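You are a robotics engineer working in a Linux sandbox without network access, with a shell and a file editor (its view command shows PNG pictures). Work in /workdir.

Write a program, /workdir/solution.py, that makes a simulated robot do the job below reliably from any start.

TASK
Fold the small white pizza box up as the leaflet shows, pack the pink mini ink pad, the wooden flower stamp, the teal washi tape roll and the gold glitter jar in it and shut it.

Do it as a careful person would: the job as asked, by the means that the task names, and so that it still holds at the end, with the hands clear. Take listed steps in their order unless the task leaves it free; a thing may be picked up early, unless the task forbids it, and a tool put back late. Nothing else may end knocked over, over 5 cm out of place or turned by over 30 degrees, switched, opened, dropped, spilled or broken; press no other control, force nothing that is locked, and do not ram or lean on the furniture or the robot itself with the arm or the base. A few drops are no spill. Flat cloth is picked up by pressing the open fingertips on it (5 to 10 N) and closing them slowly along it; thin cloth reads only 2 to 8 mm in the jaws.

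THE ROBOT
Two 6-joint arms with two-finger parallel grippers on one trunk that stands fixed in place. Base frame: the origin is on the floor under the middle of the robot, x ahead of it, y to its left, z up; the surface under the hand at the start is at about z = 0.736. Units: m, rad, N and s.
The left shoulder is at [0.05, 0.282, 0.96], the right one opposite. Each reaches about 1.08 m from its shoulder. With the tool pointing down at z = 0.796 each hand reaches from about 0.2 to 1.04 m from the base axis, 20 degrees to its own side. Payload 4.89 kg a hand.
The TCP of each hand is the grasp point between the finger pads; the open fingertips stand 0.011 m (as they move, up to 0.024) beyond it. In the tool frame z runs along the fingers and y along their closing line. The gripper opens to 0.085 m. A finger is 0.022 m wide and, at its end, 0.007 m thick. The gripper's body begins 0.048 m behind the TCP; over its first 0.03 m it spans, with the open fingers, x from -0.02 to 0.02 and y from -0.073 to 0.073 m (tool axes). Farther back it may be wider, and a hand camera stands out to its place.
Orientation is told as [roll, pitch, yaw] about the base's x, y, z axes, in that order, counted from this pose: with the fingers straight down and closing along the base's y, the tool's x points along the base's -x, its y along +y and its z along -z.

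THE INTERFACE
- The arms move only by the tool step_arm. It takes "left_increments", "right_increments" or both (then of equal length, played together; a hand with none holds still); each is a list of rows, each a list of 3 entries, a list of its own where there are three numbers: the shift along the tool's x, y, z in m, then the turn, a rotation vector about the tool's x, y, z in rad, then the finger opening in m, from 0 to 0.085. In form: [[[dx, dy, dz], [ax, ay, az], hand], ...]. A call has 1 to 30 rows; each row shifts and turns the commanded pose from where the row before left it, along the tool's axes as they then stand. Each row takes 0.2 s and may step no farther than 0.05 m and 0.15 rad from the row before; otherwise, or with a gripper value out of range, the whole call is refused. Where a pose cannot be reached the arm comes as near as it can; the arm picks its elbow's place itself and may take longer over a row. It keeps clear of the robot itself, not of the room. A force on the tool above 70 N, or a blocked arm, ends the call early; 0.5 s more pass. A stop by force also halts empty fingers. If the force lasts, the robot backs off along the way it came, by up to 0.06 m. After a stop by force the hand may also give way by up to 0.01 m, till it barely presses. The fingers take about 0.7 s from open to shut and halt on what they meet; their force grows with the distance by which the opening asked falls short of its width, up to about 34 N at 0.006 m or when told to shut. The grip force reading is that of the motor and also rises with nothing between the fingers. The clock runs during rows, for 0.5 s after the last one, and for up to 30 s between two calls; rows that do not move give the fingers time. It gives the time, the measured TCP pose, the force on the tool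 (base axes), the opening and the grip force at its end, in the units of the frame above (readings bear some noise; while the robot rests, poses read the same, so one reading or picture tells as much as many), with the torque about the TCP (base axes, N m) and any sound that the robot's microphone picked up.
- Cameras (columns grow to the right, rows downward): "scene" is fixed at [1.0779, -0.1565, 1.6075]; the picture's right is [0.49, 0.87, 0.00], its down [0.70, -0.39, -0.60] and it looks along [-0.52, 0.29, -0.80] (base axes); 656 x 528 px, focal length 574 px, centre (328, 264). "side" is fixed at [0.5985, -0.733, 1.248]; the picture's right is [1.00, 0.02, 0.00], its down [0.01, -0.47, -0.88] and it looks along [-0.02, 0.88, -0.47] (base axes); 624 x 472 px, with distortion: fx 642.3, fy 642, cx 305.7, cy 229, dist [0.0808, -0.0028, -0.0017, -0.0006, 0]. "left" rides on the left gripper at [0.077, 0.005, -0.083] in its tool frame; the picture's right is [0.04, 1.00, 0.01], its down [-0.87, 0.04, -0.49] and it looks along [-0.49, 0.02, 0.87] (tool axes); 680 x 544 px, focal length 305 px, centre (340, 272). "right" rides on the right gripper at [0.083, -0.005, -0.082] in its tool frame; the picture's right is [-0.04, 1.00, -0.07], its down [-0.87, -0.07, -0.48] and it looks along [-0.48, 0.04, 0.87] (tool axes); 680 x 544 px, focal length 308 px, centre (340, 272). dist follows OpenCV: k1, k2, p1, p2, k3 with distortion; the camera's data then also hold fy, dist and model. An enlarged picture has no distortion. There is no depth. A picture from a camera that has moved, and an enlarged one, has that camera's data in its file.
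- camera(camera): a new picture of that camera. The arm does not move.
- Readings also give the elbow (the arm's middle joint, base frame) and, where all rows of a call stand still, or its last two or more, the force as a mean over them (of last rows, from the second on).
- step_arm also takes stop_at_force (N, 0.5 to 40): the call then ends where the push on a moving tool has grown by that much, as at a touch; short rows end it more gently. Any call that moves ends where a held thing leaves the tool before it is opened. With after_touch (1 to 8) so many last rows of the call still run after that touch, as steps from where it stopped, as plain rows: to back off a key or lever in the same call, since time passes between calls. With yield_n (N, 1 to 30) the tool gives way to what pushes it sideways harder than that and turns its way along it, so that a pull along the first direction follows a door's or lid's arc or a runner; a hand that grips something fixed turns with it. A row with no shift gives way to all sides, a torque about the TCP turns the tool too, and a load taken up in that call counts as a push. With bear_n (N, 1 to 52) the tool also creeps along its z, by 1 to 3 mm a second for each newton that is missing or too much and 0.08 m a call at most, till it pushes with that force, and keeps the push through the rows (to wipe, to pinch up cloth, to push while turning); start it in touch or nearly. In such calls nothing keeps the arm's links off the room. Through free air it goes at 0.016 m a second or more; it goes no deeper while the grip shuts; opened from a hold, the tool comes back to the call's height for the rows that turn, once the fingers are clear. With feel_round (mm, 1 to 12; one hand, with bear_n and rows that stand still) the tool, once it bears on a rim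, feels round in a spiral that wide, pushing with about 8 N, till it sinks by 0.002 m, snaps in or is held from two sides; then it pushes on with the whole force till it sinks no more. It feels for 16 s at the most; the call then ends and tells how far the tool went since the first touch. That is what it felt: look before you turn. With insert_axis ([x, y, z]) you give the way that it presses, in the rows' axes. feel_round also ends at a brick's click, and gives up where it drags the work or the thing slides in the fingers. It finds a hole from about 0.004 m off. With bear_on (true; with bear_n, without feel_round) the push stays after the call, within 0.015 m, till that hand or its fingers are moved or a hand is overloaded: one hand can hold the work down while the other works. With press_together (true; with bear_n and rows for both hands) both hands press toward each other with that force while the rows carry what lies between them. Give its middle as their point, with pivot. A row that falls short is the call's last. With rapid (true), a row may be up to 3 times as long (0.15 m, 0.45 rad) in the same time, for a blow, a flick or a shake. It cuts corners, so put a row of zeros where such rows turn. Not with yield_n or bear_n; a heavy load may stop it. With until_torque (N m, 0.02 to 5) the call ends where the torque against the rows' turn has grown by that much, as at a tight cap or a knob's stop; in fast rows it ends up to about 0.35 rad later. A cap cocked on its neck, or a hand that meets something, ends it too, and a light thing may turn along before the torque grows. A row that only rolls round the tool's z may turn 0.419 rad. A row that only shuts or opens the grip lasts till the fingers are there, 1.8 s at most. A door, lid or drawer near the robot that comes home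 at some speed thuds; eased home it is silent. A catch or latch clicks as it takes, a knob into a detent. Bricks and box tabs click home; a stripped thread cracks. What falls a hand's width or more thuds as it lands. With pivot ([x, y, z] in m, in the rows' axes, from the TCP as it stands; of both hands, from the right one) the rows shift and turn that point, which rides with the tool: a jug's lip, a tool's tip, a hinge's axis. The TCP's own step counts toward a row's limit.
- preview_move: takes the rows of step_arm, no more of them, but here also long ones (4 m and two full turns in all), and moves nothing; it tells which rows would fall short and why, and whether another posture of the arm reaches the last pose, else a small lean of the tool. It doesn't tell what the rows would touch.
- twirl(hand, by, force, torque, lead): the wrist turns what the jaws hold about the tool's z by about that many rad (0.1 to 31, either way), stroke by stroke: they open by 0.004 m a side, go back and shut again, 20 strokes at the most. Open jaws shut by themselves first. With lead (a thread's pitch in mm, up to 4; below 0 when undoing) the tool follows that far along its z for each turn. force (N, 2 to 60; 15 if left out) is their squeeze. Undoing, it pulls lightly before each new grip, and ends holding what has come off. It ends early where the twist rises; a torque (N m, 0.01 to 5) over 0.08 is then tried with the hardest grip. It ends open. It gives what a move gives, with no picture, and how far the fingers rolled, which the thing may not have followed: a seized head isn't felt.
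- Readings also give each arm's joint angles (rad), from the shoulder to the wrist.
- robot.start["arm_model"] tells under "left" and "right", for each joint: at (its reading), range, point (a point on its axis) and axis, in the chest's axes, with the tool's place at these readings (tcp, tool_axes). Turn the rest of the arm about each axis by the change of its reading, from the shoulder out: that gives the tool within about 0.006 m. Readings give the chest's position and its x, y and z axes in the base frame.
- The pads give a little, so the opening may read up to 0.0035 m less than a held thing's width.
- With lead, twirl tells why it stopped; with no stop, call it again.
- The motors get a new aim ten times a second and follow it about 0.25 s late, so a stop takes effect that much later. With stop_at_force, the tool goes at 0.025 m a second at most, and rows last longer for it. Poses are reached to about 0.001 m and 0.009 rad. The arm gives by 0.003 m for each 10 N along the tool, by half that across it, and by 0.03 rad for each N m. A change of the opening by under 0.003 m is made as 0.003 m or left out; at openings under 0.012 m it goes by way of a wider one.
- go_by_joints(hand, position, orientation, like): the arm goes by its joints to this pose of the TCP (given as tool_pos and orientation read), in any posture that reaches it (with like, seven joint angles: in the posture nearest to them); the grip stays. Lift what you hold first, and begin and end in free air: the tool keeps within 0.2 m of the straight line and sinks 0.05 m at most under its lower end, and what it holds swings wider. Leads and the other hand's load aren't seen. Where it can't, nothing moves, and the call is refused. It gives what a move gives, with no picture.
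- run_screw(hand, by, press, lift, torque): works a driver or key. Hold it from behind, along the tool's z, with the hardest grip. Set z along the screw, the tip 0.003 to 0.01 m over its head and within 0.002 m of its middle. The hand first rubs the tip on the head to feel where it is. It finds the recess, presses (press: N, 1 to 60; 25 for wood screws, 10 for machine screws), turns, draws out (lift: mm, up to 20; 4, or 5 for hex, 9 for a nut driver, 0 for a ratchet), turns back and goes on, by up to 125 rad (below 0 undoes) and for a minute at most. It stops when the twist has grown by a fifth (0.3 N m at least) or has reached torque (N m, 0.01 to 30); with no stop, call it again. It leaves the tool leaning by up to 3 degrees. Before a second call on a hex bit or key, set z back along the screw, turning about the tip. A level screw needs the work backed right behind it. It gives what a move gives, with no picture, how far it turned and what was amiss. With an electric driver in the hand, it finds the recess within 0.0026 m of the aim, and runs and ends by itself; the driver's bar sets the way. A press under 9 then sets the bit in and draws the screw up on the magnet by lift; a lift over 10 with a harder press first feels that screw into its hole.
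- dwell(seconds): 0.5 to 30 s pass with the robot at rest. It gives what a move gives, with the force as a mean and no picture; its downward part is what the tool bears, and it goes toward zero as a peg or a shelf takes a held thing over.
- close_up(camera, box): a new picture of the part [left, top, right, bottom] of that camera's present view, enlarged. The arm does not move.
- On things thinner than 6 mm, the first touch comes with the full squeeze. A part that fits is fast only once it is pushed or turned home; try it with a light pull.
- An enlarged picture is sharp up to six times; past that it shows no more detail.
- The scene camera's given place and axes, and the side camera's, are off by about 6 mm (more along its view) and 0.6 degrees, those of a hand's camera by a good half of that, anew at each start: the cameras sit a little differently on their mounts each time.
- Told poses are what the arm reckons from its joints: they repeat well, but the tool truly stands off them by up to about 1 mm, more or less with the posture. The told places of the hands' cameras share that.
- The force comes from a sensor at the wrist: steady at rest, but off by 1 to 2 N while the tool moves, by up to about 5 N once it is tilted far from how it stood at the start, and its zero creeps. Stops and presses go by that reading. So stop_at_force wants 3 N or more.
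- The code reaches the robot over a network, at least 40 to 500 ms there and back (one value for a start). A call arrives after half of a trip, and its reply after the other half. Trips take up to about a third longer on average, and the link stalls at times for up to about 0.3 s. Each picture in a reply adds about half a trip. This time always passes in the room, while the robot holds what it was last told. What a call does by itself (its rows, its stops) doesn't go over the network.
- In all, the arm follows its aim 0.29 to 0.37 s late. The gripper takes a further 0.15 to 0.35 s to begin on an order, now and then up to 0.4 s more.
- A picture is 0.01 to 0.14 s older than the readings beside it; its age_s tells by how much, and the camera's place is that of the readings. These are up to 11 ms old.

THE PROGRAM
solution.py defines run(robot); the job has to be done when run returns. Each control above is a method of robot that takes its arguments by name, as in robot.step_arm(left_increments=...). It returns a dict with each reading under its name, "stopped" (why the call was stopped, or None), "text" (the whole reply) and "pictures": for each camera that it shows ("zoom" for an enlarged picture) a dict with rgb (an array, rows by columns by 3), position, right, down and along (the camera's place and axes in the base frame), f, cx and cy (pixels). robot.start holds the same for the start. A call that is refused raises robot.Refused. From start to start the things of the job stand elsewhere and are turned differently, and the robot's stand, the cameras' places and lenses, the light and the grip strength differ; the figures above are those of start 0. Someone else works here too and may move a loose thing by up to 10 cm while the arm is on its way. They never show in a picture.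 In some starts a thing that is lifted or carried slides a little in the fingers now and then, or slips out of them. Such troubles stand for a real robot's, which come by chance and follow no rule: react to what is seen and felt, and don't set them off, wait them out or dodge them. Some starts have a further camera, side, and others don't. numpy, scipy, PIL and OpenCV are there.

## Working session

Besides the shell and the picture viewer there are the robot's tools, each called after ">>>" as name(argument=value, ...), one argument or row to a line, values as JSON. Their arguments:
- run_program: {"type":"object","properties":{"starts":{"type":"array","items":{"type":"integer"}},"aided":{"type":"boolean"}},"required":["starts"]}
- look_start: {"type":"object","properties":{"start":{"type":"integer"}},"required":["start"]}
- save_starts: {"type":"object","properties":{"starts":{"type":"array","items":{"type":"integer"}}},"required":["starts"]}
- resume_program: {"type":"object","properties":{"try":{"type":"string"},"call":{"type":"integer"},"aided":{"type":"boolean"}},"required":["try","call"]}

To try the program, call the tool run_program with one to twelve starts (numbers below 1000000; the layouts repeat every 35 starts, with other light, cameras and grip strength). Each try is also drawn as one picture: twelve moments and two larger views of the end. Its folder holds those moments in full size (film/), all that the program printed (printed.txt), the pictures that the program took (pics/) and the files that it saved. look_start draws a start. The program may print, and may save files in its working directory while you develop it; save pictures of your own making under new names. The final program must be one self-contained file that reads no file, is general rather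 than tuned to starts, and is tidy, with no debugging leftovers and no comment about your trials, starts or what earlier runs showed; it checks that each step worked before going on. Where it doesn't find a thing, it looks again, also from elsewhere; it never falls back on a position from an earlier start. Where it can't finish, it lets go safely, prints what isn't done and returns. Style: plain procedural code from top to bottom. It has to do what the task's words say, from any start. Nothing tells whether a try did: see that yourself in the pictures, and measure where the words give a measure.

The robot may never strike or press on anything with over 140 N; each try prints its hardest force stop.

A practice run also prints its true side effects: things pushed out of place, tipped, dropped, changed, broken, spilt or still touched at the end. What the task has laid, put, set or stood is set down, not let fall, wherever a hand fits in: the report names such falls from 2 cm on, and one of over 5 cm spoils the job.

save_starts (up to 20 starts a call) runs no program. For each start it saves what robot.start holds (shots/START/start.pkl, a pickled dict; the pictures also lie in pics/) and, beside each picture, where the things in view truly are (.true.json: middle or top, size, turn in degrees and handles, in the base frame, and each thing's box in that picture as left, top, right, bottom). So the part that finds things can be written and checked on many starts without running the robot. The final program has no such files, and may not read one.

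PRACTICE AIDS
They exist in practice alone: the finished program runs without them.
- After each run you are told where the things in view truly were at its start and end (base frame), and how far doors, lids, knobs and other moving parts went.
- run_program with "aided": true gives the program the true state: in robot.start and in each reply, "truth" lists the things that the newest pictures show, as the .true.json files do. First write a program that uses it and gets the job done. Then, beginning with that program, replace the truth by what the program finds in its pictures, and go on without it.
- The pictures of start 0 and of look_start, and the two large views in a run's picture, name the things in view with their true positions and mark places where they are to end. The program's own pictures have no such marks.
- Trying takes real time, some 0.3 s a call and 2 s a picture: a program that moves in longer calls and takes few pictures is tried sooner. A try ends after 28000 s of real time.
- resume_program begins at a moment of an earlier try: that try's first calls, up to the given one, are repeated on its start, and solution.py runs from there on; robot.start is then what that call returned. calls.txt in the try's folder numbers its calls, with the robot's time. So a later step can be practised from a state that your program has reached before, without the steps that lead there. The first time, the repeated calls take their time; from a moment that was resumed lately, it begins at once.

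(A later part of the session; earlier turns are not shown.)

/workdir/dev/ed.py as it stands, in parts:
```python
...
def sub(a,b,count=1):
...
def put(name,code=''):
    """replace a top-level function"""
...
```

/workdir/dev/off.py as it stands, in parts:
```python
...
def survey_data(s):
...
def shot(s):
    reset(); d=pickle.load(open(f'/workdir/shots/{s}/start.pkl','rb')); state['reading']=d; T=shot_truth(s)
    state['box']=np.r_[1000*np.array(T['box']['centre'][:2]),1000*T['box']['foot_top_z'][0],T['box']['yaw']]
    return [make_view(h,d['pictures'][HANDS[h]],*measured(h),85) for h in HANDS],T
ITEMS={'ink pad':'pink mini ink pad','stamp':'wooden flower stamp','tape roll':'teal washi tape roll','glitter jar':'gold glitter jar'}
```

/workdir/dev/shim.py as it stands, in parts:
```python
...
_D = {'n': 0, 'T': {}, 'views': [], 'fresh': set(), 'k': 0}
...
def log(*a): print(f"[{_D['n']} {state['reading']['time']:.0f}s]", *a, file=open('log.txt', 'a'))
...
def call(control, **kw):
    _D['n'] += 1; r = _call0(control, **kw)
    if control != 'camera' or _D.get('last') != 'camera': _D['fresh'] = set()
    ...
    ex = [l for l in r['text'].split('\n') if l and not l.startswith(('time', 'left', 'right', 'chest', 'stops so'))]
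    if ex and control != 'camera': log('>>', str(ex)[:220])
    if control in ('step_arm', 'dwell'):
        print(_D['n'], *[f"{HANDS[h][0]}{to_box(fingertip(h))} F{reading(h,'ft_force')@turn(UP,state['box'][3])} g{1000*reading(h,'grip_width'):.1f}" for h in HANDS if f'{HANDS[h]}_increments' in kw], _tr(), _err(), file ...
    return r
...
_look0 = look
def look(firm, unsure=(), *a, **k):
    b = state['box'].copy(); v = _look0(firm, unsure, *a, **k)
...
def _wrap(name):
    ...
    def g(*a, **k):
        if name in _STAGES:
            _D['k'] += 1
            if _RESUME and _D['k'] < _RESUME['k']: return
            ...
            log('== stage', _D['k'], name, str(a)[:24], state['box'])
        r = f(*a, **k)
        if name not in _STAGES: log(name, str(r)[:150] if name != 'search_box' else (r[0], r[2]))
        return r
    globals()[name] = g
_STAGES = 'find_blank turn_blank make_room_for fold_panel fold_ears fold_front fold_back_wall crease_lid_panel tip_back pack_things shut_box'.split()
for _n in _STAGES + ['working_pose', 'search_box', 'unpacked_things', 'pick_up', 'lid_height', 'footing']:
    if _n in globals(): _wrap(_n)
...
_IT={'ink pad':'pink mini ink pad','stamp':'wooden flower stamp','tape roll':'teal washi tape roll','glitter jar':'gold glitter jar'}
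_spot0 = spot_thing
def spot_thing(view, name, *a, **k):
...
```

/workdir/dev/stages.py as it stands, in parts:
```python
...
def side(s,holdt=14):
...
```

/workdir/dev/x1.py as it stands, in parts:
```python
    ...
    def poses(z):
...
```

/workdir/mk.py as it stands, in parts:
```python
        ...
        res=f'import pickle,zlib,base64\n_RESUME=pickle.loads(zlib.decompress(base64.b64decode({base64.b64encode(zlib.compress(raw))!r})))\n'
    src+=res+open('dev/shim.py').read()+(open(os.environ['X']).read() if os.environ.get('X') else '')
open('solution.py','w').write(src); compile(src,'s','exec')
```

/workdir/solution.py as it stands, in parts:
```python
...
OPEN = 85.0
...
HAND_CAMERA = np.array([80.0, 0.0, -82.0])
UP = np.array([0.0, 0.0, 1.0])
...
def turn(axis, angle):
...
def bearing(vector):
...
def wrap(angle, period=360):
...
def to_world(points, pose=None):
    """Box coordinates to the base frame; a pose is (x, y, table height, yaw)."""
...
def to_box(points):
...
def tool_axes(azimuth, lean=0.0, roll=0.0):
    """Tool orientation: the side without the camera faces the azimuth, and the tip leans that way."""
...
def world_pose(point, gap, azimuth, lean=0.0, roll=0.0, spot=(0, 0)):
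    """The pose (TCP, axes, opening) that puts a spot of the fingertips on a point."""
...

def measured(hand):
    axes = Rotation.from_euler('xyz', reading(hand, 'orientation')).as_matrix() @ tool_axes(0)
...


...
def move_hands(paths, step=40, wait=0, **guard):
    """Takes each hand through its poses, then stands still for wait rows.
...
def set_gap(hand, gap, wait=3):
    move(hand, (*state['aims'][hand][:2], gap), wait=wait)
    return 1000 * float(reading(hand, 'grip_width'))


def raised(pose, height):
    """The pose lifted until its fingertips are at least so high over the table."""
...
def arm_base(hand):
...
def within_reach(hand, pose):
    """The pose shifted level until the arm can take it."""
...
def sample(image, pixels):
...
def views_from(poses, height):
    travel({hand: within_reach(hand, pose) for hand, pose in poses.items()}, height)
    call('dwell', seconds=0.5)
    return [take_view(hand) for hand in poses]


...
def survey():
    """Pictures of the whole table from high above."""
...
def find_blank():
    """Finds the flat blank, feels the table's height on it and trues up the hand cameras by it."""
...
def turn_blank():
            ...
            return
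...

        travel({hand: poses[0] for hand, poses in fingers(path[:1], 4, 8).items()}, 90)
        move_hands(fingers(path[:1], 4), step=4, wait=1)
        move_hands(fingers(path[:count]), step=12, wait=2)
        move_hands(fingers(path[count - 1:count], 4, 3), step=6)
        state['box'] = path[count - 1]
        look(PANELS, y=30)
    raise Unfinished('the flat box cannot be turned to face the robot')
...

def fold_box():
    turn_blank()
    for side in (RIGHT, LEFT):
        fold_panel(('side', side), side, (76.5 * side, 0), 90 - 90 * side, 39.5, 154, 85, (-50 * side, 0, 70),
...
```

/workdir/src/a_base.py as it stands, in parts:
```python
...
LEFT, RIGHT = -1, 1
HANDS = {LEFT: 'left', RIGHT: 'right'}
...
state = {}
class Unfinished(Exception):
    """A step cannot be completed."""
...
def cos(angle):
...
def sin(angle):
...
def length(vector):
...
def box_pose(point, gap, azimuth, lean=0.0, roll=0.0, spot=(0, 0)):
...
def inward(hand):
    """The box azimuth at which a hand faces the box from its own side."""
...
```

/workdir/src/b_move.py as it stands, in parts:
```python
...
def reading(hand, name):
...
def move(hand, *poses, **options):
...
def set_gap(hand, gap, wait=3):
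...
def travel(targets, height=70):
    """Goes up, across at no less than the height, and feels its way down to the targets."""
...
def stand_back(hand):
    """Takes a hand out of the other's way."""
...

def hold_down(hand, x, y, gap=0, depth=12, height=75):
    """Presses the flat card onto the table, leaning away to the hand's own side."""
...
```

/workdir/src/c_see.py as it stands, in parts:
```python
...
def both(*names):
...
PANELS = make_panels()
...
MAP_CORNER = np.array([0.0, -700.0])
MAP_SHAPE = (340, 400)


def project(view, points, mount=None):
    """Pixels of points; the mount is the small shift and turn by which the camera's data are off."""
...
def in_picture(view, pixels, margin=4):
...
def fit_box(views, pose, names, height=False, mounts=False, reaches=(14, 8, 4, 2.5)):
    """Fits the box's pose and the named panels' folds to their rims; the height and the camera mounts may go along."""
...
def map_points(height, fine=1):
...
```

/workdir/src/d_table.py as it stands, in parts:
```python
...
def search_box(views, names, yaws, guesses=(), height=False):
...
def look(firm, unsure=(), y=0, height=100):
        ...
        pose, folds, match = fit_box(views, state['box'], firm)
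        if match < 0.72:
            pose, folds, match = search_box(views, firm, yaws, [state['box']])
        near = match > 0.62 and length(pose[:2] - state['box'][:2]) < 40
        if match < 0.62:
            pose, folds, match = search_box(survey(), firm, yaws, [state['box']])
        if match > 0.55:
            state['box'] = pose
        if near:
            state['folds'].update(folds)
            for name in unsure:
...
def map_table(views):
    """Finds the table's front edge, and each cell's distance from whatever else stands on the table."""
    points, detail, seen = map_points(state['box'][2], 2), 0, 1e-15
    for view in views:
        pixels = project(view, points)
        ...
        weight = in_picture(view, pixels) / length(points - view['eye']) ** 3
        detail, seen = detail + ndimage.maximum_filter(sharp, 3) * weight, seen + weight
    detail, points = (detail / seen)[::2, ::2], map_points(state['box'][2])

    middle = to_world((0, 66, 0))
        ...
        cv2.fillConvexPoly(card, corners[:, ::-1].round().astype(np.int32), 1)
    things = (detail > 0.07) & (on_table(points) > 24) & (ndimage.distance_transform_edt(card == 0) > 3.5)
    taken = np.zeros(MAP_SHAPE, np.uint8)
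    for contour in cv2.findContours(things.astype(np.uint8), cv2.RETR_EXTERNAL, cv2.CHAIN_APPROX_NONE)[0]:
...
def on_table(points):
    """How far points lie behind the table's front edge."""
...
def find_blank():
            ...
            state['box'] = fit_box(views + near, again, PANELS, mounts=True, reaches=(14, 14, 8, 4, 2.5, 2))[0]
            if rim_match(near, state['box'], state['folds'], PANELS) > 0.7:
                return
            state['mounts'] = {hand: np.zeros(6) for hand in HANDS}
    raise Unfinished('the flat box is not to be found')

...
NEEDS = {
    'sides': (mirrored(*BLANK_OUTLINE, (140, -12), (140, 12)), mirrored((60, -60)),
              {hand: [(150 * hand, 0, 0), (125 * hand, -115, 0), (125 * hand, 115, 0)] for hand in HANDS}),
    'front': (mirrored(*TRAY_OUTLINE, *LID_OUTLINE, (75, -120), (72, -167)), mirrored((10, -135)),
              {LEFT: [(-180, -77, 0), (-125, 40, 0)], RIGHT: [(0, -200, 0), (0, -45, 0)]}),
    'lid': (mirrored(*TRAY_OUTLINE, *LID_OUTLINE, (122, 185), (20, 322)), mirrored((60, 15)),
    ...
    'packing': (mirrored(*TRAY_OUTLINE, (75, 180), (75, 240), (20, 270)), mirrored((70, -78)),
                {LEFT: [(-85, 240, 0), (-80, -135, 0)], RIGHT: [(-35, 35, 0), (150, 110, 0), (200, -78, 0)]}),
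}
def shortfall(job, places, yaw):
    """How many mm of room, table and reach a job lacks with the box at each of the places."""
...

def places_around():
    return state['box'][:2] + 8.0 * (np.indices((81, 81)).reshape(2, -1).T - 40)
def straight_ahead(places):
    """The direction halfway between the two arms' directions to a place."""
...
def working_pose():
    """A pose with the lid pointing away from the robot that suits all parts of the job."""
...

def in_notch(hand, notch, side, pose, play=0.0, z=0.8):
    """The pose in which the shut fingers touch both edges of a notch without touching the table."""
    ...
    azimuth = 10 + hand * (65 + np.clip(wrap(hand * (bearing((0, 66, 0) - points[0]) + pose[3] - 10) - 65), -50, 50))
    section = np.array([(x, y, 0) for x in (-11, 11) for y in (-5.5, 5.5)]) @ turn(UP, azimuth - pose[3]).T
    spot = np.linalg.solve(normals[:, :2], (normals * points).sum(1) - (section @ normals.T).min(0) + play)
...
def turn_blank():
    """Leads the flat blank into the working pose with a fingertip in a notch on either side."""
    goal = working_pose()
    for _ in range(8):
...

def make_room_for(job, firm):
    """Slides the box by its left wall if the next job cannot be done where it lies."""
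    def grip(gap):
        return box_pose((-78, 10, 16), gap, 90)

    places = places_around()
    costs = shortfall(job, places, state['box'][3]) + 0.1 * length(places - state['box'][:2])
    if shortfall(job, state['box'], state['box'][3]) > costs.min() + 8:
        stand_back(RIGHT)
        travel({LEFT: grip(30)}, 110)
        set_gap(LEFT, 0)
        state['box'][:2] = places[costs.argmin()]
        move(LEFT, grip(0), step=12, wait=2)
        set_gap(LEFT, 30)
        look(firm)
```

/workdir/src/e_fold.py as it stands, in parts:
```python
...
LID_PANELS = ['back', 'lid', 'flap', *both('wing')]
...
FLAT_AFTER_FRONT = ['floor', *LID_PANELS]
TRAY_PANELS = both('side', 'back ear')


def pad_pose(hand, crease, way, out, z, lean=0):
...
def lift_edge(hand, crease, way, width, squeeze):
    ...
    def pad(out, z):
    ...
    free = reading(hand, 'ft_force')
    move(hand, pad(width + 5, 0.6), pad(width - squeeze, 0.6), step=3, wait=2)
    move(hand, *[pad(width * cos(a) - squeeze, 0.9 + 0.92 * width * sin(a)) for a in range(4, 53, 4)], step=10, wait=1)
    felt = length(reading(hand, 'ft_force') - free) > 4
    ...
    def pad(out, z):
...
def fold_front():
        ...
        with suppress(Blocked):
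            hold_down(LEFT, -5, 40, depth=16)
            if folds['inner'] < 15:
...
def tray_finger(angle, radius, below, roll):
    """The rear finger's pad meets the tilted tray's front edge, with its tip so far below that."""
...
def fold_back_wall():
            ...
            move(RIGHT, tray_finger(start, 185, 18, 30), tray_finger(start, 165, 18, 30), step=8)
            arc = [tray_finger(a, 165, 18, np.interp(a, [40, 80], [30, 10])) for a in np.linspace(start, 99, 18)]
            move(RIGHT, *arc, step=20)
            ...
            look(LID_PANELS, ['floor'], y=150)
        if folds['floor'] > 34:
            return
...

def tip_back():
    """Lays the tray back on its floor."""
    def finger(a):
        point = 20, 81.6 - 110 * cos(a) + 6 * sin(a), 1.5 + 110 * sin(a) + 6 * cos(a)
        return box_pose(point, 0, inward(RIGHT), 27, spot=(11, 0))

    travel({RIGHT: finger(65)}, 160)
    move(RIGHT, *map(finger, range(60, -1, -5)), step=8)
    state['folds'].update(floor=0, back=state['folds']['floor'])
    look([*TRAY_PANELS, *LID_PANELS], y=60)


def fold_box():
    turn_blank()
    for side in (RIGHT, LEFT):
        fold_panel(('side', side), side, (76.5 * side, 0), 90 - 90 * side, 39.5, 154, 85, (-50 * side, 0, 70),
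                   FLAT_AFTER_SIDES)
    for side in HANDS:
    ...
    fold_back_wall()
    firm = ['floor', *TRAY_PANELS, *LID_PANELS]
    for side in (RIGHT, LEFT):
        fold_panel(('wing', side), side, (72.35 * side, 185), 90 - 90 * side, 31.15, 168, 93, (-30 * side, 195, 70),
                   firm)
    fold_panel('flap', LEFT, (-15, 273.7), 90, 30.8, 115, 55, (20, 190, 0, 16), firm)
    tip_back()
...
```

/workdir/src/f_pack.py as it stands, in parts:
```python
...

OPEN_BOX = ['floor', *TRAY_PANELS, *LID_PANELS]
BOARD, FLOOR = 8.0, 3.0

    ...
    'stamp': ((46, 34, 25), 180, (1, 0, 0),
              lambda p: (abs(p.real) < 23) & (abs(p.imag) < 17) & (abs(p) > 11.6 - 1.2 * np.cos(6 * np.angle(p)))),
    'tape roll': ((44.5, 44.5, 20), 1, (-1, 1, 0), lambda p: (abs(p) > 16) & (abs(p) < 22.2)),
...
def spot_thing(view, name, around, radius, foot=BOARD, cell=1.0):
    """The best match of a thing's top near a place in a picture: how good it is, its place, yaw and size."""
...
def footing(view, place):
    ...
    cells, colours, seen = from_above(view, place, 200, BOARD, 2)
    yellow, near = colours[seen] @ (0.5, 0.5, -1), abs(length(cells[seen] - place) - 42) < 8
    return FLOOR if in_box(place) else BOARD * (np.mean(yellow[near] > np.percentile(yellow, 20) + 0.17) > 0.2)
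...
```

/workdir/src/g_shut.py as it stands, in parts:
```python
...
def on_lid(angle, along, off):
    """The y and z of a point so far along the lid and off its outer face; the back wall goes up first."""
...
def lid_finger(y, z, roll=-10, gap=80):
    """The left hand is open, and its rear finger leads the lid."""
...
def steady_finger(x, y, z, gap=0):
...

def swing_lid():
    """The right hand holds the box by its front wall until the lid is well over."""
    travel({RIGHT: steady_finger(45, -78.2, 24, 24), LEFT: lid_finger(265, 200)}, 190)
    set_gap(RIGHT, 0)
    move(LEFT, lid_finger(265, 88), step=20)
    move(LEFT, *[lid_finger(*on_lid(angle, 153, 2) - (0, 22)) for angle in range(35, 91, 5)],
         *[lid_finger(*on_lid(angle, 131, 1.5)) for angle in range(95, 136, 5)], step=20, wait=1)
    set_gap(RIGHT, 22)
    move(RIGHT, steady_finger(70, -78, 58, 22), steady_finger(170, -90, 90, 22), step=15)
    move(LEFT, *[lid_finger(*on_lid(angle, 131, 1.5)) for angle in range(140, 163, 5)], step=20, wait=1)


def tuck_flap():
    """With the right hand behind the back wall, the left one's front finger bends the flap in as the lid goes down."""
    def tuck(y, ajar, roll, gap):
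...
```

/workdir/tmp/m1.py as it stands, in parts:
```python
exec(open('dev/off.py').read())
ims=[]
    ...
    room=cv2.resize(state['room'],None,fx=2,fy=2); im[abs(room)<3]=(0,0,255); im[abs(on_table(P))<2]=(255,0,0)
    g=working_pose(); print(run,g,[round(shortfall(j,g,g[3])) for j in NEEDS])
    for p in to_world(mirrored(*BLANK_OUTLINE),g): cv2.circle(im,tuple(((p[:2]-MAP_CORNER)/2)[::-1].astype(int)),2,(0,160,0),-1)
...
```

```bash
cd /workdir && python3 - <<'E'
import sys; sys.path.insert(0,'dev')
from ed import *
# A/B force-regulated pressing
put('hold_down','''
def press(hand, pose_at, depth, force):
    """Pushes in by the depth, or less where the arm is stiff enough to reach the force sooner; tells how far."""
    free = reading(hand, 'ft_force')
    move(hand, pose_at(0.6 * depth), step=3, wait=2)
    depth *= np.clip(0.6 * force / (length(reading(hand, 'ft_force') - free) + 0.1), 0.6, 1)
    move(hand, pose_at(depth), step=3, wait=1)
    return depth


def hold_down(hand, x, y, gap=0, force=26, height=75):
    """Presses the flat card onto the table, leaning away to the hand's own side."""
    def finger(depth):
        return box_pose((x, y, 3 - depth), gap, inward(hand), 27, spot=(11, 0))

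    travel({hand: finger(-6)}, 175 if state['folds']['back'] else height)
    press(hand, finger, force / 2, force)
''')
sub("""    move(hand, pad(width + 5, 0.6), pad(width - squeeze, 0.6), step=3, wait=2)
""","""    move(hand, pad(width + 5, 0.6), step=3)
    squeeze = press(hand, lambda depth: pad(width - depth, 0.6), squeeze, 1.3 * squeeze)
""")
sub("hold_down(LEFT, -5, 40, depth=16)","hold_down(LEFT, -5, 40, force=34)")
sub("(20, 190, 0, 16)","(20, 190, 0, 32)")
# notches
sub("play=0.0, z=0.8","play=0.6, z=0.3")
sub("for y in (-5.5, 5.5)","for y in (-7, 7)")
# map
sub("""    points, detail, seen = map_points(state['box'][2], 2), 0, 1e-15
""","""    points, detail, yellow, seen = map_points(state['box'][2], 2), 0, 0, 1e-15
""")
sub("""        detail, seen = detail + ndimage.maximum_filter(sharp, 3) * weight, seen + weight
    detail, points = (detail / seen)[::2, ::2], map_points(state['box'][2])
""","""        tint = cv2.GaussianBlur(colour @ YELLOW, (0, 0), 1.5)
        yellow = yellow + (tint - np.percentile(tint[weight > 0], 35)) * weight
        detail, seen = detail + ndimage.maximum_filter(sharp, 3) * weight, seen + weight
    detail, yellow, points = (detail / seen)[::2, ::2], (yellow / seen)[::2, ::2], map_points(state['box'][2])
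""")
sub("""    things = (detail > 0.07) & (on_table(points) > 24) & (ndimage.distance_transform_edt(card == 0) > 3.5)
""","""    things = (detail > 0.07) | (yellow > 0.25)
    things &= (on_table(points) > 24) & (ndimage.distance_transform_edt(card == 0) > 3.5)
""")
sub("MAP_SHAPE = (340, 400)\n","MAP_SHAPE = (340, 400)\nYELLOW = (0.5, 0.5, -1)\n")
sub("colours[seen] @ (0.5, 0.5, -1)","colours[seen] @ YELLOW")
sub("""        state['box'] = pose
        map_table(views)
""","""        state['box'] = pose
""")
sub("""state['folds'], PANELS) > 0.7:
                return
""","""state['folds'], PANELS) > 0.7:
                map_table(views)
                return
""")
# back wall
sub("tray_finger(a, 165, 18, np.interp(a, [40, 80], [30, 10])) for a in np.linspace(start, 99, 18)]",
    "tray_finger(a, 165, np.interp(a, [45, 99], [18, 30]), np.interp(a, [40, 80], [30, 10]))\n                   for a in np.linspace(start, 99, 18)]")
sub("if folds['floor'] > 34:","if max(folds['floor'], folds['back']) > 32:")
sub("""def look(firm,""",'''def see_which_way_rocked(views, firm):
    """Once its back wall is bent, the box lies either on its floor or on its lid."""
    folds, options = state['folds'], []
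    for floor, back in {(folds['floor'], folds['back']), (folds['back'], folds['floor'])}:
        folds.update(floor=floor, back=back)
        options.append((fit_box(views, state['box'], firm)[2], floor, back))
    _, folds['floor'], folds['back'] = max(options)


def look(firm,''')
sub("""        if match < 0.72:
            pose, folds, match = search_box(views, firm, yaws, [state['box']])
""","""        if match < 0.72:
            see_which_way_rocked(views, firm)
            pose, folds, match = search_box(views, firm, yaws, [state['box']])
""")
# poses
sub("(-85, 240, 0), (-80, -135, 0)","(-80, 245, 0), (-80, -135, 0)")
put('places_around')
put('working_pose','''
def best_pose(weights):
    """The pose, with the lid pointing away from the robot, that best suits the weighted jobs."""
    places, yaws = state['box'][:2] + 8.0 * (np.indices((81, 81)).reshape(2, -1).T - 40), np.arange(-102, -69, 4)
    costs = [sum(weight * shortfall(job, places, yaw) for job, weight in weights.items())
             + 0.03 * length(places - state['box'][:2]) + 0.3 * abs(yaw + 90 - 0.5 * straight_ahead(places))
             for yaw in yaws]
    k, i = np.unravel_index(np.argmin(costs), np.shape(costs))
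    return np.r_[places[i], state['box'][2], yaws[k]]
''')
sub("goal = working_pose()","goal = best_pose({**dict.fromkeys(NEEDS, 0.15), 'sides': 1})")
put('make_room_for','''
def make_room_for(job, firm):
    """Slides the box by its left wall or wing if the next job cannot be done where it lies."""
    def grip(gap):
        return box_pose((-71, 185, 14) if state['folds']['floor'] else (-78, 10, 16), gap, 90, 10)

    for _ in range(3):
        goal = best_pose({job: 1})
        if shortfall(job, state['box'], state['box'][3]) < shortfall(job, goal, goal[3]) + 8:
            return
        with suppress(Blocked):
            stand_back(RIGHT)
            travel({LEFT: grip(30)}, 110)
            set_gap(LEFT, 0)
            state['box'] = goal
            move(LEFT, grip(0), step=8, wait=2)
        set_gap(LEFT, 30)
        look(firm, y=60, height=170)
''')
sub("""    tip_back()
    make_room_for('packing', firm)
""","""    make_room_for('packing', OPEN_BOX)
    tip_back()
""")
sub("    firm = ['floor', *TRAY_PANELS, *LID_PANELS]\n","")
sub("(-30 * side, 195, 70),\n                   firm)","(-30 * side, 195, 70),\n                   OPEN_BOX)")
sub("(20, 190, 0, 32), firm)","(20, 190, 0, 32), OPEN_BOX)")
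sub("OPEN_BOX = ['floor', *TRAY_PANELS, *LID_PANELS]\n","")
sub("TRAY_PANELS = both('side', 'back ear')\n","TRAY_PANELS = both('side', 'back ear')\nOPEN_BOX = ['floor', *TRAY_PANELS, *LID_PANELS]\n")
put('tip_back','''
def tip_back():
    """Lays the tray back on its floor."""
    def finger(a):
        point = 20, 81.6 - 110 * cos(a) + 6 * sin(a), 1.5 + 110 * sin(a) + 6 * cos(a)
        return box_pose(point, 0, inward(RIGHT), 27, spot=(11, 0))

    for _ in range(4):
        if not state['folds']['floor']:
            return
        with suppress(Blocked):
            travel({RIGHT: finger(65)}, 160)
            move(RIGHT, *map(finger, range(60, -1, -5)), step=8)
            state['folds'].update(floor=0, back=state['folds']['floor'])
        look(OPEN_BOX, y=60)
    raise Unfinished('the box does not stand on its floor')
''')
put('swing_lid','''
def swing_lid():
    """The right hand holds the box by its front wall until the lid is well over."""
    back, lid = state['folds']['back'], state['folds']['lid']
    start = np.degrees(np.arccos((39.1 * cos(back) + 153 * cos(back + lid) + 14) / 192.1))
    rising = [lid_finger(*on_lid(angle, 153, 2) - (0, 22), np.interp(angle, [35, 60], [-4, -10]))
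              for angle in np.linspace(start, 90, 12)]
    travel({RIGHT: steady_finger(45, -78.2, 24, 24), LEFT: rising[0]}, 172 + lid / 2)
    set_gap(RIGHT, 0)
    move(LEFT, *rising, *[lid_finger(*on_lid(angle, 131, 1.5)) for angle in range(95, 136, 5)], step=20, wait=1)
    set_gap(RIGHT, 22)
    move(RIGHT, steady_finger(70, -78, 58, 22), steady_finger(170, -90, 90, 22), step=15)
    move(LEFT, *[lid_finger(*on_lid(angle, 131, 1.5)) for angle in range(140, 163, 5)], step=20, wait=1)
''')
s=open('dev/shim.py').read()
s=s.replace("'working_pose'","'best_pose'").replace("for h in HANDS if f'{HANDS[h]}_increments' in kw]","for h in HANDS if f'{HANDS[h]}_increments' in kw], *[f\"o{length(reading(h,'ft_force')):.0f}\" for h in HANDS if f'{HANDS[h]}_increments' not in kw and length(reading(h,'ft_force'))>5]")
open('dev/shim.py','w').write(s)
E
sed -i 's/g=working_pose()/g=best_pose({**dict.fromkeys(NEEDS,.15),"sides":1})/' tmp/m1.py
python3 tmp/m1.py 046_start13 046_start22 046_start3 046_start31 043_start8 043_start18 043_start27 043_start0 2>&1 | tail -8; ls runs | grep 04[34]
```

```text
046_start22 [602.18 179.44 746.92 -82.  ] [0, 0, 0, 0]
046_start3 [421.03 113.94 739.42 -86.  ] [0, 0, 0, 0]
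046_start31 [674.57 122.02 749.42 -86.  ] [0, 51, 163, 15]
Traceback (most recent call last):
  File "/workdir/tmp/m1.py", line 4, in <module>
    R=run_views(run); ns=sorted(R); V,tp,tf=load(R,*ns[:6]); state['box']=R[ns[6]]['box'].copy()
  File "<string>", line 23, in run_views
ValueError: min() iterable argument is empty
043_start0
043_start22
043_start27
043_start3
044_start22
```

```bash
cd /workdir && python3 - <<'E'
import sys; sys.path.insert(0,'dev')
from ed import *
sub("""lambda p: (abs(p.real) < 23) & (abs(p.imag) < 17) & (abs(p) > 11.6 - 1.2 * np.cos(6 * np.angle(p)))),""",
"""lambda p: 0.3 * (abs(p.real) < 23) * (abs(p.imag) < 17) - (abs(p) < 11.6 - np.cos(6 * np.angle(p)))),""")
E
cat > tmp/i7.py <<'E'
exec(open('dev/off.py').read())
res={k:[[],[]] for k in ITEMS}
def ev(v,T,cell,foot=8):
    for k in ('stamp','glitter jar'):
        for k2,n in ITEMS.items():
            t=T[n]; c=np.r_[t['centre'][:2],t['foot_top_z'][1]]*1000
            if in_picture(v,project(v,c),22): res[k][k!=k2].append((round(spot_thing(v,k,c,24,cell=cell)['match'],2),k2[0]))
def rep():
    for k in ('stamp','glitter jar'): print(k,sorted(res[k][0])[:4],sorted(res[k][1])[-4:]); res[k]=[[],[]]
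for s in (3,8,13,22,27,31):
    V,pose,T=survey_data(s); state['box']=pose; state['box'][2]=1000*T['box']['foot_top_z'][0]
    for v in V[9:11]: ev(v,T,1)
rep()
for cell in (1,2):
  for s in list(range(1001,1021))+list(range(35)):
    V,T=shot(s); ev(V[1],T,cell)
  rep()
E
python3 tmp/i7.py
```

```text
stamp [(0.74, 's'), (0.75, 's'), (0.78, 's'), (0.8, 's')] [(0.4, 'i'), (0.42, 't'), (0.5, 't'), (0.52, 't')]
glitter jar [(0.89, 'g'), (0.9, 'g'), (0.9, 'g'), (0.9, 'g')] [(0.59, 'i'), (0.6, 'i'), (0.63, 't'), (0.7, 't')]
stamp [(0.67, 's'), (0.72, 's'), (0.75, 's'), (0.75, 's')] [(0.56, 't'), (0.57, 't'), (0.57, 't'), (0.62, 't')]
glitter jar [(0.66, 'g'), (0.81, 'g'), (0.84, 'g'), (0.84, 'g')] [(0.7, 't'), (0.74, 't'), (0.77, 't'), (0.78, 't')]
stamp [(0.68, 's'), (0.7, 's'), (0.71, 's'), (0.73, 's')] [(0.59, 't'), (0.59, 't'), (0.59, 't'), (0.61, 't')]
glitter jar [(0.62, 'g'), (0.78, 'g'), (0.79, 'g'), (0.82, 'g')] [(0.65, 'i'), (0.65, 'i'), (0.65, 'i'), (0.68, 'i')]
```

```bash
cd /workdir && cat > src/f_pack.py <<'E'
# ---------------------------------------------------------------- seeing the things

BOARD, FLOOR = 8.0, 3.0
ROUND = 1

# Thing: its usual length, width and height, the turn after which it looks the same, the mix of the colour
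# channels in which it stands out, and how its top looks in that mix, at points given as complex numbers.
THINGS = {
    'tape roll': ((44.5, 44.5, 20), ROUND, (-1, 1, 0), lambda p: (abs(p) > 16) & (abs(p) < 22.2)),
    'ink pad': ((50, 50, 21), 360, (1, -1.5, 0.5),
                lambda p: (abs(p.real) < 25) & (abs(p.imag) < 25) & ((abs(p.real) > 21) | (abs(p.imag - 6.5) > 14.5))),
    'stamp': ((46, 34, 25), 180, (1, 0, 0),
              lambda p: 0.3 * (abs(p.real) < 23) * (abs(p.imag) < 17) - (abs(p) < 11.6 - np.cos(6 * np.angle(p)))),
    'glitter jar': ((36.5, 36.5, 28), ROUND, (0.5, 0, 0.5), lambda p: abs(p) < 18.2),
}


def slopes(image):
    return np.dstack(np.gradient(cv2.GaussianBlur(image.astype(np.float32), (0, 0), 1)))


def from_above(view, around, radius, height, cell=1.0):
    """Cells about a place at a height over the table, the logarithm of their colours, and which of them show."""
    count = int(radius / cell)
    cells = around[:2] + cell * (np.indices((2 * count + 1,) * 2).transpose(1, 2, 0) - count)
    pixels = project(view, np.dstack([cells, np.full(cells.shape[:2], state['box'][2] + height)]))
    return cells, np.log(sample(view['rgb'], pixels) + 20), in_picture(view, pixels)


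def spot_thing(view, name, others, around, radius, foot, cell):
    """The best match of a thing's top near a place, apart from the others: how good it is, its place, yaw and size."""
    size, period, mix, shape = THINGS[name]
    cells, colours, seen = from_above(view, around, radius + 40, foot + size[2], cell)
    for other in others:
        seen &= length(cells - other['place']) > other['size'][1] / 2 + 2
    edges = slopes(colours @ mix)
    edges *= (seen / np.hypot(length(edges), 0.03))[..., None]
    half, matches = int(40 / cell), []
    fine = cell * (np.indices((4 * half + 2,) * 2).T @ (1j, 1) - (2 * half + 0.5) * (1 + 1j)) / 2
    for yaw, scale in product(np.arange(0, period, 5 * cell), np.arange(0.88, 1.13, 0.03 * cell)):
        drawn = shape(fine / scale * np.exp(-1j * np.radians(yaw))).astype(np.float32)
        stencil = slopes(cv2.resize(drawn, None, fx=0.5, fy=0.5))
        _, match, _, (j, i) = cv2.minMaxLoc(cv2.matchTemplate(edges, stencil / length(stencil).sum(), cv2.TM_CCORR))
        matches.append({'match': match, 'place': cells[i + half, j + half], 'yaw': yaw, 'size': scale * np.array(size)})
    return max(matches, key=lambda found: found['match'])


def spot_things(views, around, radius, foot=BOARD, cell=1.0, least=0.6):
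    """The things that the pictures show near a place, each where it shows best."""
    best = {}
    for view in views:
        shown = []
        for name in THINGS:
            found = spot_thing(view, name, shown, around, radius, foot, cell)
            if found['match'] > least:
                shown.append(found)
                best[name] = max(found, best.get(name, found), key=lambda found: found['match'])
    state['things'].update(best)
    return best


def search_things():
    spot_things(survey(), state['box'][:2] - (0, 150), 400, cell=2.0, least=0.55)
    stand_back(LEFT)


def in_box(place):
    return abs(to_box((*place, 0))[:2]).max() < 62


def footing(view, place):
    """The height of what a thing stands on: the box, the yellowish board or the table."""
    cells, colours, seen = from_above(view, place, 200, BOARD, 2)
    yellow, near = colours[seen] @ YELLOW, abs(length(cells[seen] - place) - 42) < 8
    return FLOOR if in_box(place) else BOARD * (np.mean(yellow[near] > np.percentile(yellow, 20) + 0.17) > 0.2)


def look_at_thing(name):
    """Finds a thing from straight above, and its neighbours with it; tells the height of its foot."""
    for _ in range(5):
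        if name in state['things']:
            place = state['things'][name]['place']
            axes = tool_axes(max(bearing(place - arm_base(RIGHT)[:2]) - 100, -80), -12)
            view, = views_from({RIGHT: (np.r_[place, state['box'][2] + 270] - axes @ HAND_CAMERA, axes, OPEN)}, 170)
            found = spot_things([view], place, 150, FLOOR if in_box(place) else BOARD).get(name)
            if found and length(found['place'] - place) < 30:
                return footing(view, found['place'])
            if found:
                continue
        search_things()
    raise Unfinished(f'the {name} is not to be found')


# ---------------------------------------------------------------- packing

# Each thing's place in the box and the hand's azimuth there; the fingers have room in any order.
SLOTS = {'ink pad': ((-29, 34, 0), 90), 'glitter jar': ((40, 35, 0), 180),
         'stamp': ((-37, -33, 0), 180), 'tape roll': ((31, -30, 0), 90)}
CARRYING_HEIGHT = 49.0


def distance_to_thing(points, name):
    thing = state['things'][name]
    local = abs((points[..., :2] - thing['place']) @ turn(UP, thing['yaw'])[:2, :2])
    if THINGS[name][1] == ROUND:
        return length(local) - thing['size'][0] / 2
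    beyond = local - thing['size'][:2] / 2
    return length(beyond.clip(0)) + beyond.max(-1).clip(None, 0)


def best_grip(name):
    """The room that the open fingers have round a thing at the best azimuth, and that azimuth."""
    thing, options = state['things'][name], []
    section = np.array([(x, side * (thing['size'][1] / 2 + y), 0)
                        for x, y, side in product((-11, 0, 11), (4, 10, 17), HANDS)])
    for azimuth in wrap(thing['yaw'] + np.arange(0, 360, {360: 90, 180: 180, ROUND: 10}[THINGS[name][1]]) - 35) + 35:
        fingers = section @ turn(UP, azimuth).T + (*thing['place'], 0)
        room = min(8, abs(abs(to_box(fingers)[:, :2]).max(1) - 78).min() - 4,
                   *[distance_to_thing(fingers, other).min() for other in state['things'] if other != name])
        if abs(azimuth - 35) < 105:
            options.append((room - abs(azimuth - 45) / 100, azimuth))
    return max(options)


def holding(name, place, foot, azimuth, gap=0):
    """The pose that holds a thing with its foot at a height."""
    width = state['things'][name]['size'][1]
    return *world_pose((*place[:2], state['box'][2] + foot + 3), width, azimuth)[:2], gap


def grip_width():
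    return 1000 * float(reading(RIGHT, 'grip_width'))


def carry(name, place, foot, azimuth):
    """Takes the held thing round the lid and just over the wall, and lowers it until it stands."""
    here, axes, _ = lifted = raised(state['aims'][RIGHT], CARRYING_HEIGHT + 2)
    detours = [(np.r_[to_world((max(x, 170), 20, 0))[:2], here[2]], axes, 0)
               for x, y, _ in to_box([here, (*place[:2], 0)]) if y > 62]
    move(RIGHT, lifted, step=12, wait=1)
    move(RIGHT, *detours, holding(name, place, CARRYING_HEIGHT, azimuth), step=25, wait=3)
    move(RIGHT, holding(name, place, foot + 15, azimuth), step=10, stop_at_force=4)
    with suppress(Blocked):
        move(RIGHT, holding(name, place, foot - 8, azimuth), step=1.5, stop_at_force=4)


def let_go():
    state['carrying'] = False
    set_gap(RIGHT, min(grip_width() + 9, OPEN), wait=4)
    move(RIGHT, raised(state['aims'][RIGHT], 60), step=15)


def pack(name):
    """Puts a thing in its slot, or back where it was if something is in the way."""
    foot = look_at_thing(name)
    thing, (room, azimuth) = state['things'][name], best_grip(name)
    grip = holding(name, thing['place'], foot, azimuth, thing['size'][1] + np.clip(8 + room, 6, 14))
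    travel({RIGHT: raised(grip, 170)}, 170)
    travel({RIGHT: grip}, 55)
    set_gap(RIGHT, 0, wait=5)
    state['carrying'] = abs(grip_width() - thing['size'][1]) < 7
    try:
        if state['carrying']:
            carry(name, to_world(SLOTS[name][0]), FLOOR, state['box'][3] + SLOTS[name][1])
    except Blocked:
        if grip_width() > thing['size'][1] - 7:
            carry(name, thing['place'], foot, azimuth)
    let_go()


def pack_things():
    search_things()
    for attempt in range(14):
        inside = spot_things(look(OPEN_BOX, height=170), state['box'], 62, FLOOR, least=0.55)
        missing = [name for name in THINGS if name not in inside
                   or length(inside[name]['place'] - to_world(SLOTS[name][0])[:2]) > 8 + 10 * max(attempt - 9, 0)]
        if not missing:
            return
        make_room_for('packing', OPEN_BOX)
        with suppress(Blocked):
            stand_back(LEFT)
            pack(max(missing, key=lambda name: best_grip(name)[0] if name in state['things'] else -99))
    raise Unfinished('not in the box: ' + ', '.join(missing))


E
cat > src/z_run.py <<'E'
# ---------------------------------------------------------------- the job

def begin(robot):
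    state.update(robot=robot, reading=robot.start, clicks=0, carrying=False, things={},
                 box=np.array([0, 0, 740.0, -90]), folds=dict.fromkeys(PANELS, 0.0),
                 mounts={hand: np.zeros(6) for hand in HANDS})
    state['aims'] = {hand: (*measured(hand), OPEN) for hand in HANDS}


def clear_hands():
    """Sets down whatever is still held, lets go and lifts both hands away."""
    if state['carrying']:
        tcp, axes, gap = state['aims'][RIGHT]
        with suppress(Blocked):
            move(RIGHT, (tcp - 60 * UP, axes, gap), step=2, stop_at_force=4)
        state['carrying'] = False
    for hand in HANDS:
        with suppress(Blocked):
            set_gap(hand, min(1000 * float(reading(hand, 'grip_width')) + 12, OPEN))
            move(hand, raised(state['aims'][hand], 60), within_reach(hand, raised(state['aims'][hand], 220)), wait=2)


def run(robot):
    begin(robot)
    to_do = {'folding the box': fold_box, 'packing the things': pack_things, 'shutting the box': shut_box}
    try:
        for name, step in list(to_do.items()):
            step()
            del to_do[name]
        print('The box is folded, packed and shut.')
    except (Unfinished, Blocked, robot.Refused) as trouble:
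        print(f'Not done: {", ".join(to_do)} ({trouble}).')
    clear_hands()
E
python3 - <<'E'
import sys; sys.path.insert(0,'dev')
from ed import *
sub("def fold_box():\n","def fold_box():\n    find_blank()\n")
sub("""    travel({hand: within_reach(hand, pose) for hand, pose in poses.items()}, height)
""","""    with suppress(Blocked):
        travel({hand: within_reach(hand, pose) for hand, pose in poses.items()}, height)
""")
put('grip_width')
sub("grip_width()","grip_width(RIGHT)",0)
sub("min(1000 * float(reading(hand, 'grip_width')) + 12","min(grip_width(hand) + 12")
sub("    return 1000 * float(reading(hand, 'grip_width'))\n","")
sub("def measured(hand):","def grip_width(hand):\n    return 1000 * float(reading(hand, 'grip_width'))\n\n\ndef measured(hand):")
sub("""        travel({hand: poses[0] for hand, poses in fingers(path[:1], 4, 8).items()}, 90)
        move_hands(fingers(path[:1], 4), step=4, wait=1)
        move_hands(fingers(path[:count]), step=12, wait=2)
        move_hands(fingers(path[count - 1:count], 4, 3), step=6)
        state['box'] = path[count - 1]
""","""        with suppress(Blocked):
            travel({hand: poses[0] for hand, poses in fingers(path[:1], 3.5, 6).items()}, 90)
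            move_hands(fingers(path[:1], 3.5), step=3, wait=1)
            move_hands(fingers(path[:count]), step=10, wait=2)
            move_hands(fingers(path[count - 1:count], 3.5, 3), step=6)
            state['box'] = path[count - 1]
""")
s=open('dev/shim.py').read()
s=s[:s.index('_spot0 =')]+'''_spot0 = spot_things
def spot_things(*a, **k):
    r = _spot0(*a, **k)
    log('spot', a[2], *[f"{n[0]}{100*f['match']:.0f}/{length(f['place'] - 1000 * np.array(_D['T'][_IT[n]]['centre'][:2])) if _IT[n] in _D['T'] else 0:.0f}" for n, f in r.items()])
    return r
_pack0 = pack
def pack(name): log('pack', name, name in state['things'] and np.array(best_grip(name))); _pack0(name)
'''
s=s.replace("'unpacked_things', 'pick_up', ","").replace("if ex and control != 'camera'","if ex and control != 'camera' and not (state['carrying'] and 'as much as was asked' in str(ex))").replace("str(ex)[:220]","str(ex)[:105]")
s=s.replace("        if name in _STAGES:\n","        if name in _STAGES and not _D.get('in'):\n").replace("        r = f(*a, **k)\n        if name not in","        _D['in'] = _D.get('in', 0) + 1\n        try: r = f(*a, **k)\n        finally: _D['in'] -= 1\n        if name not in")
open('dev/shim.py','w').write(s)
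E
python3 mk.py; python3 -m pyflakes solution.py | head
```

```text
python3.13: No module named pyflakes
```

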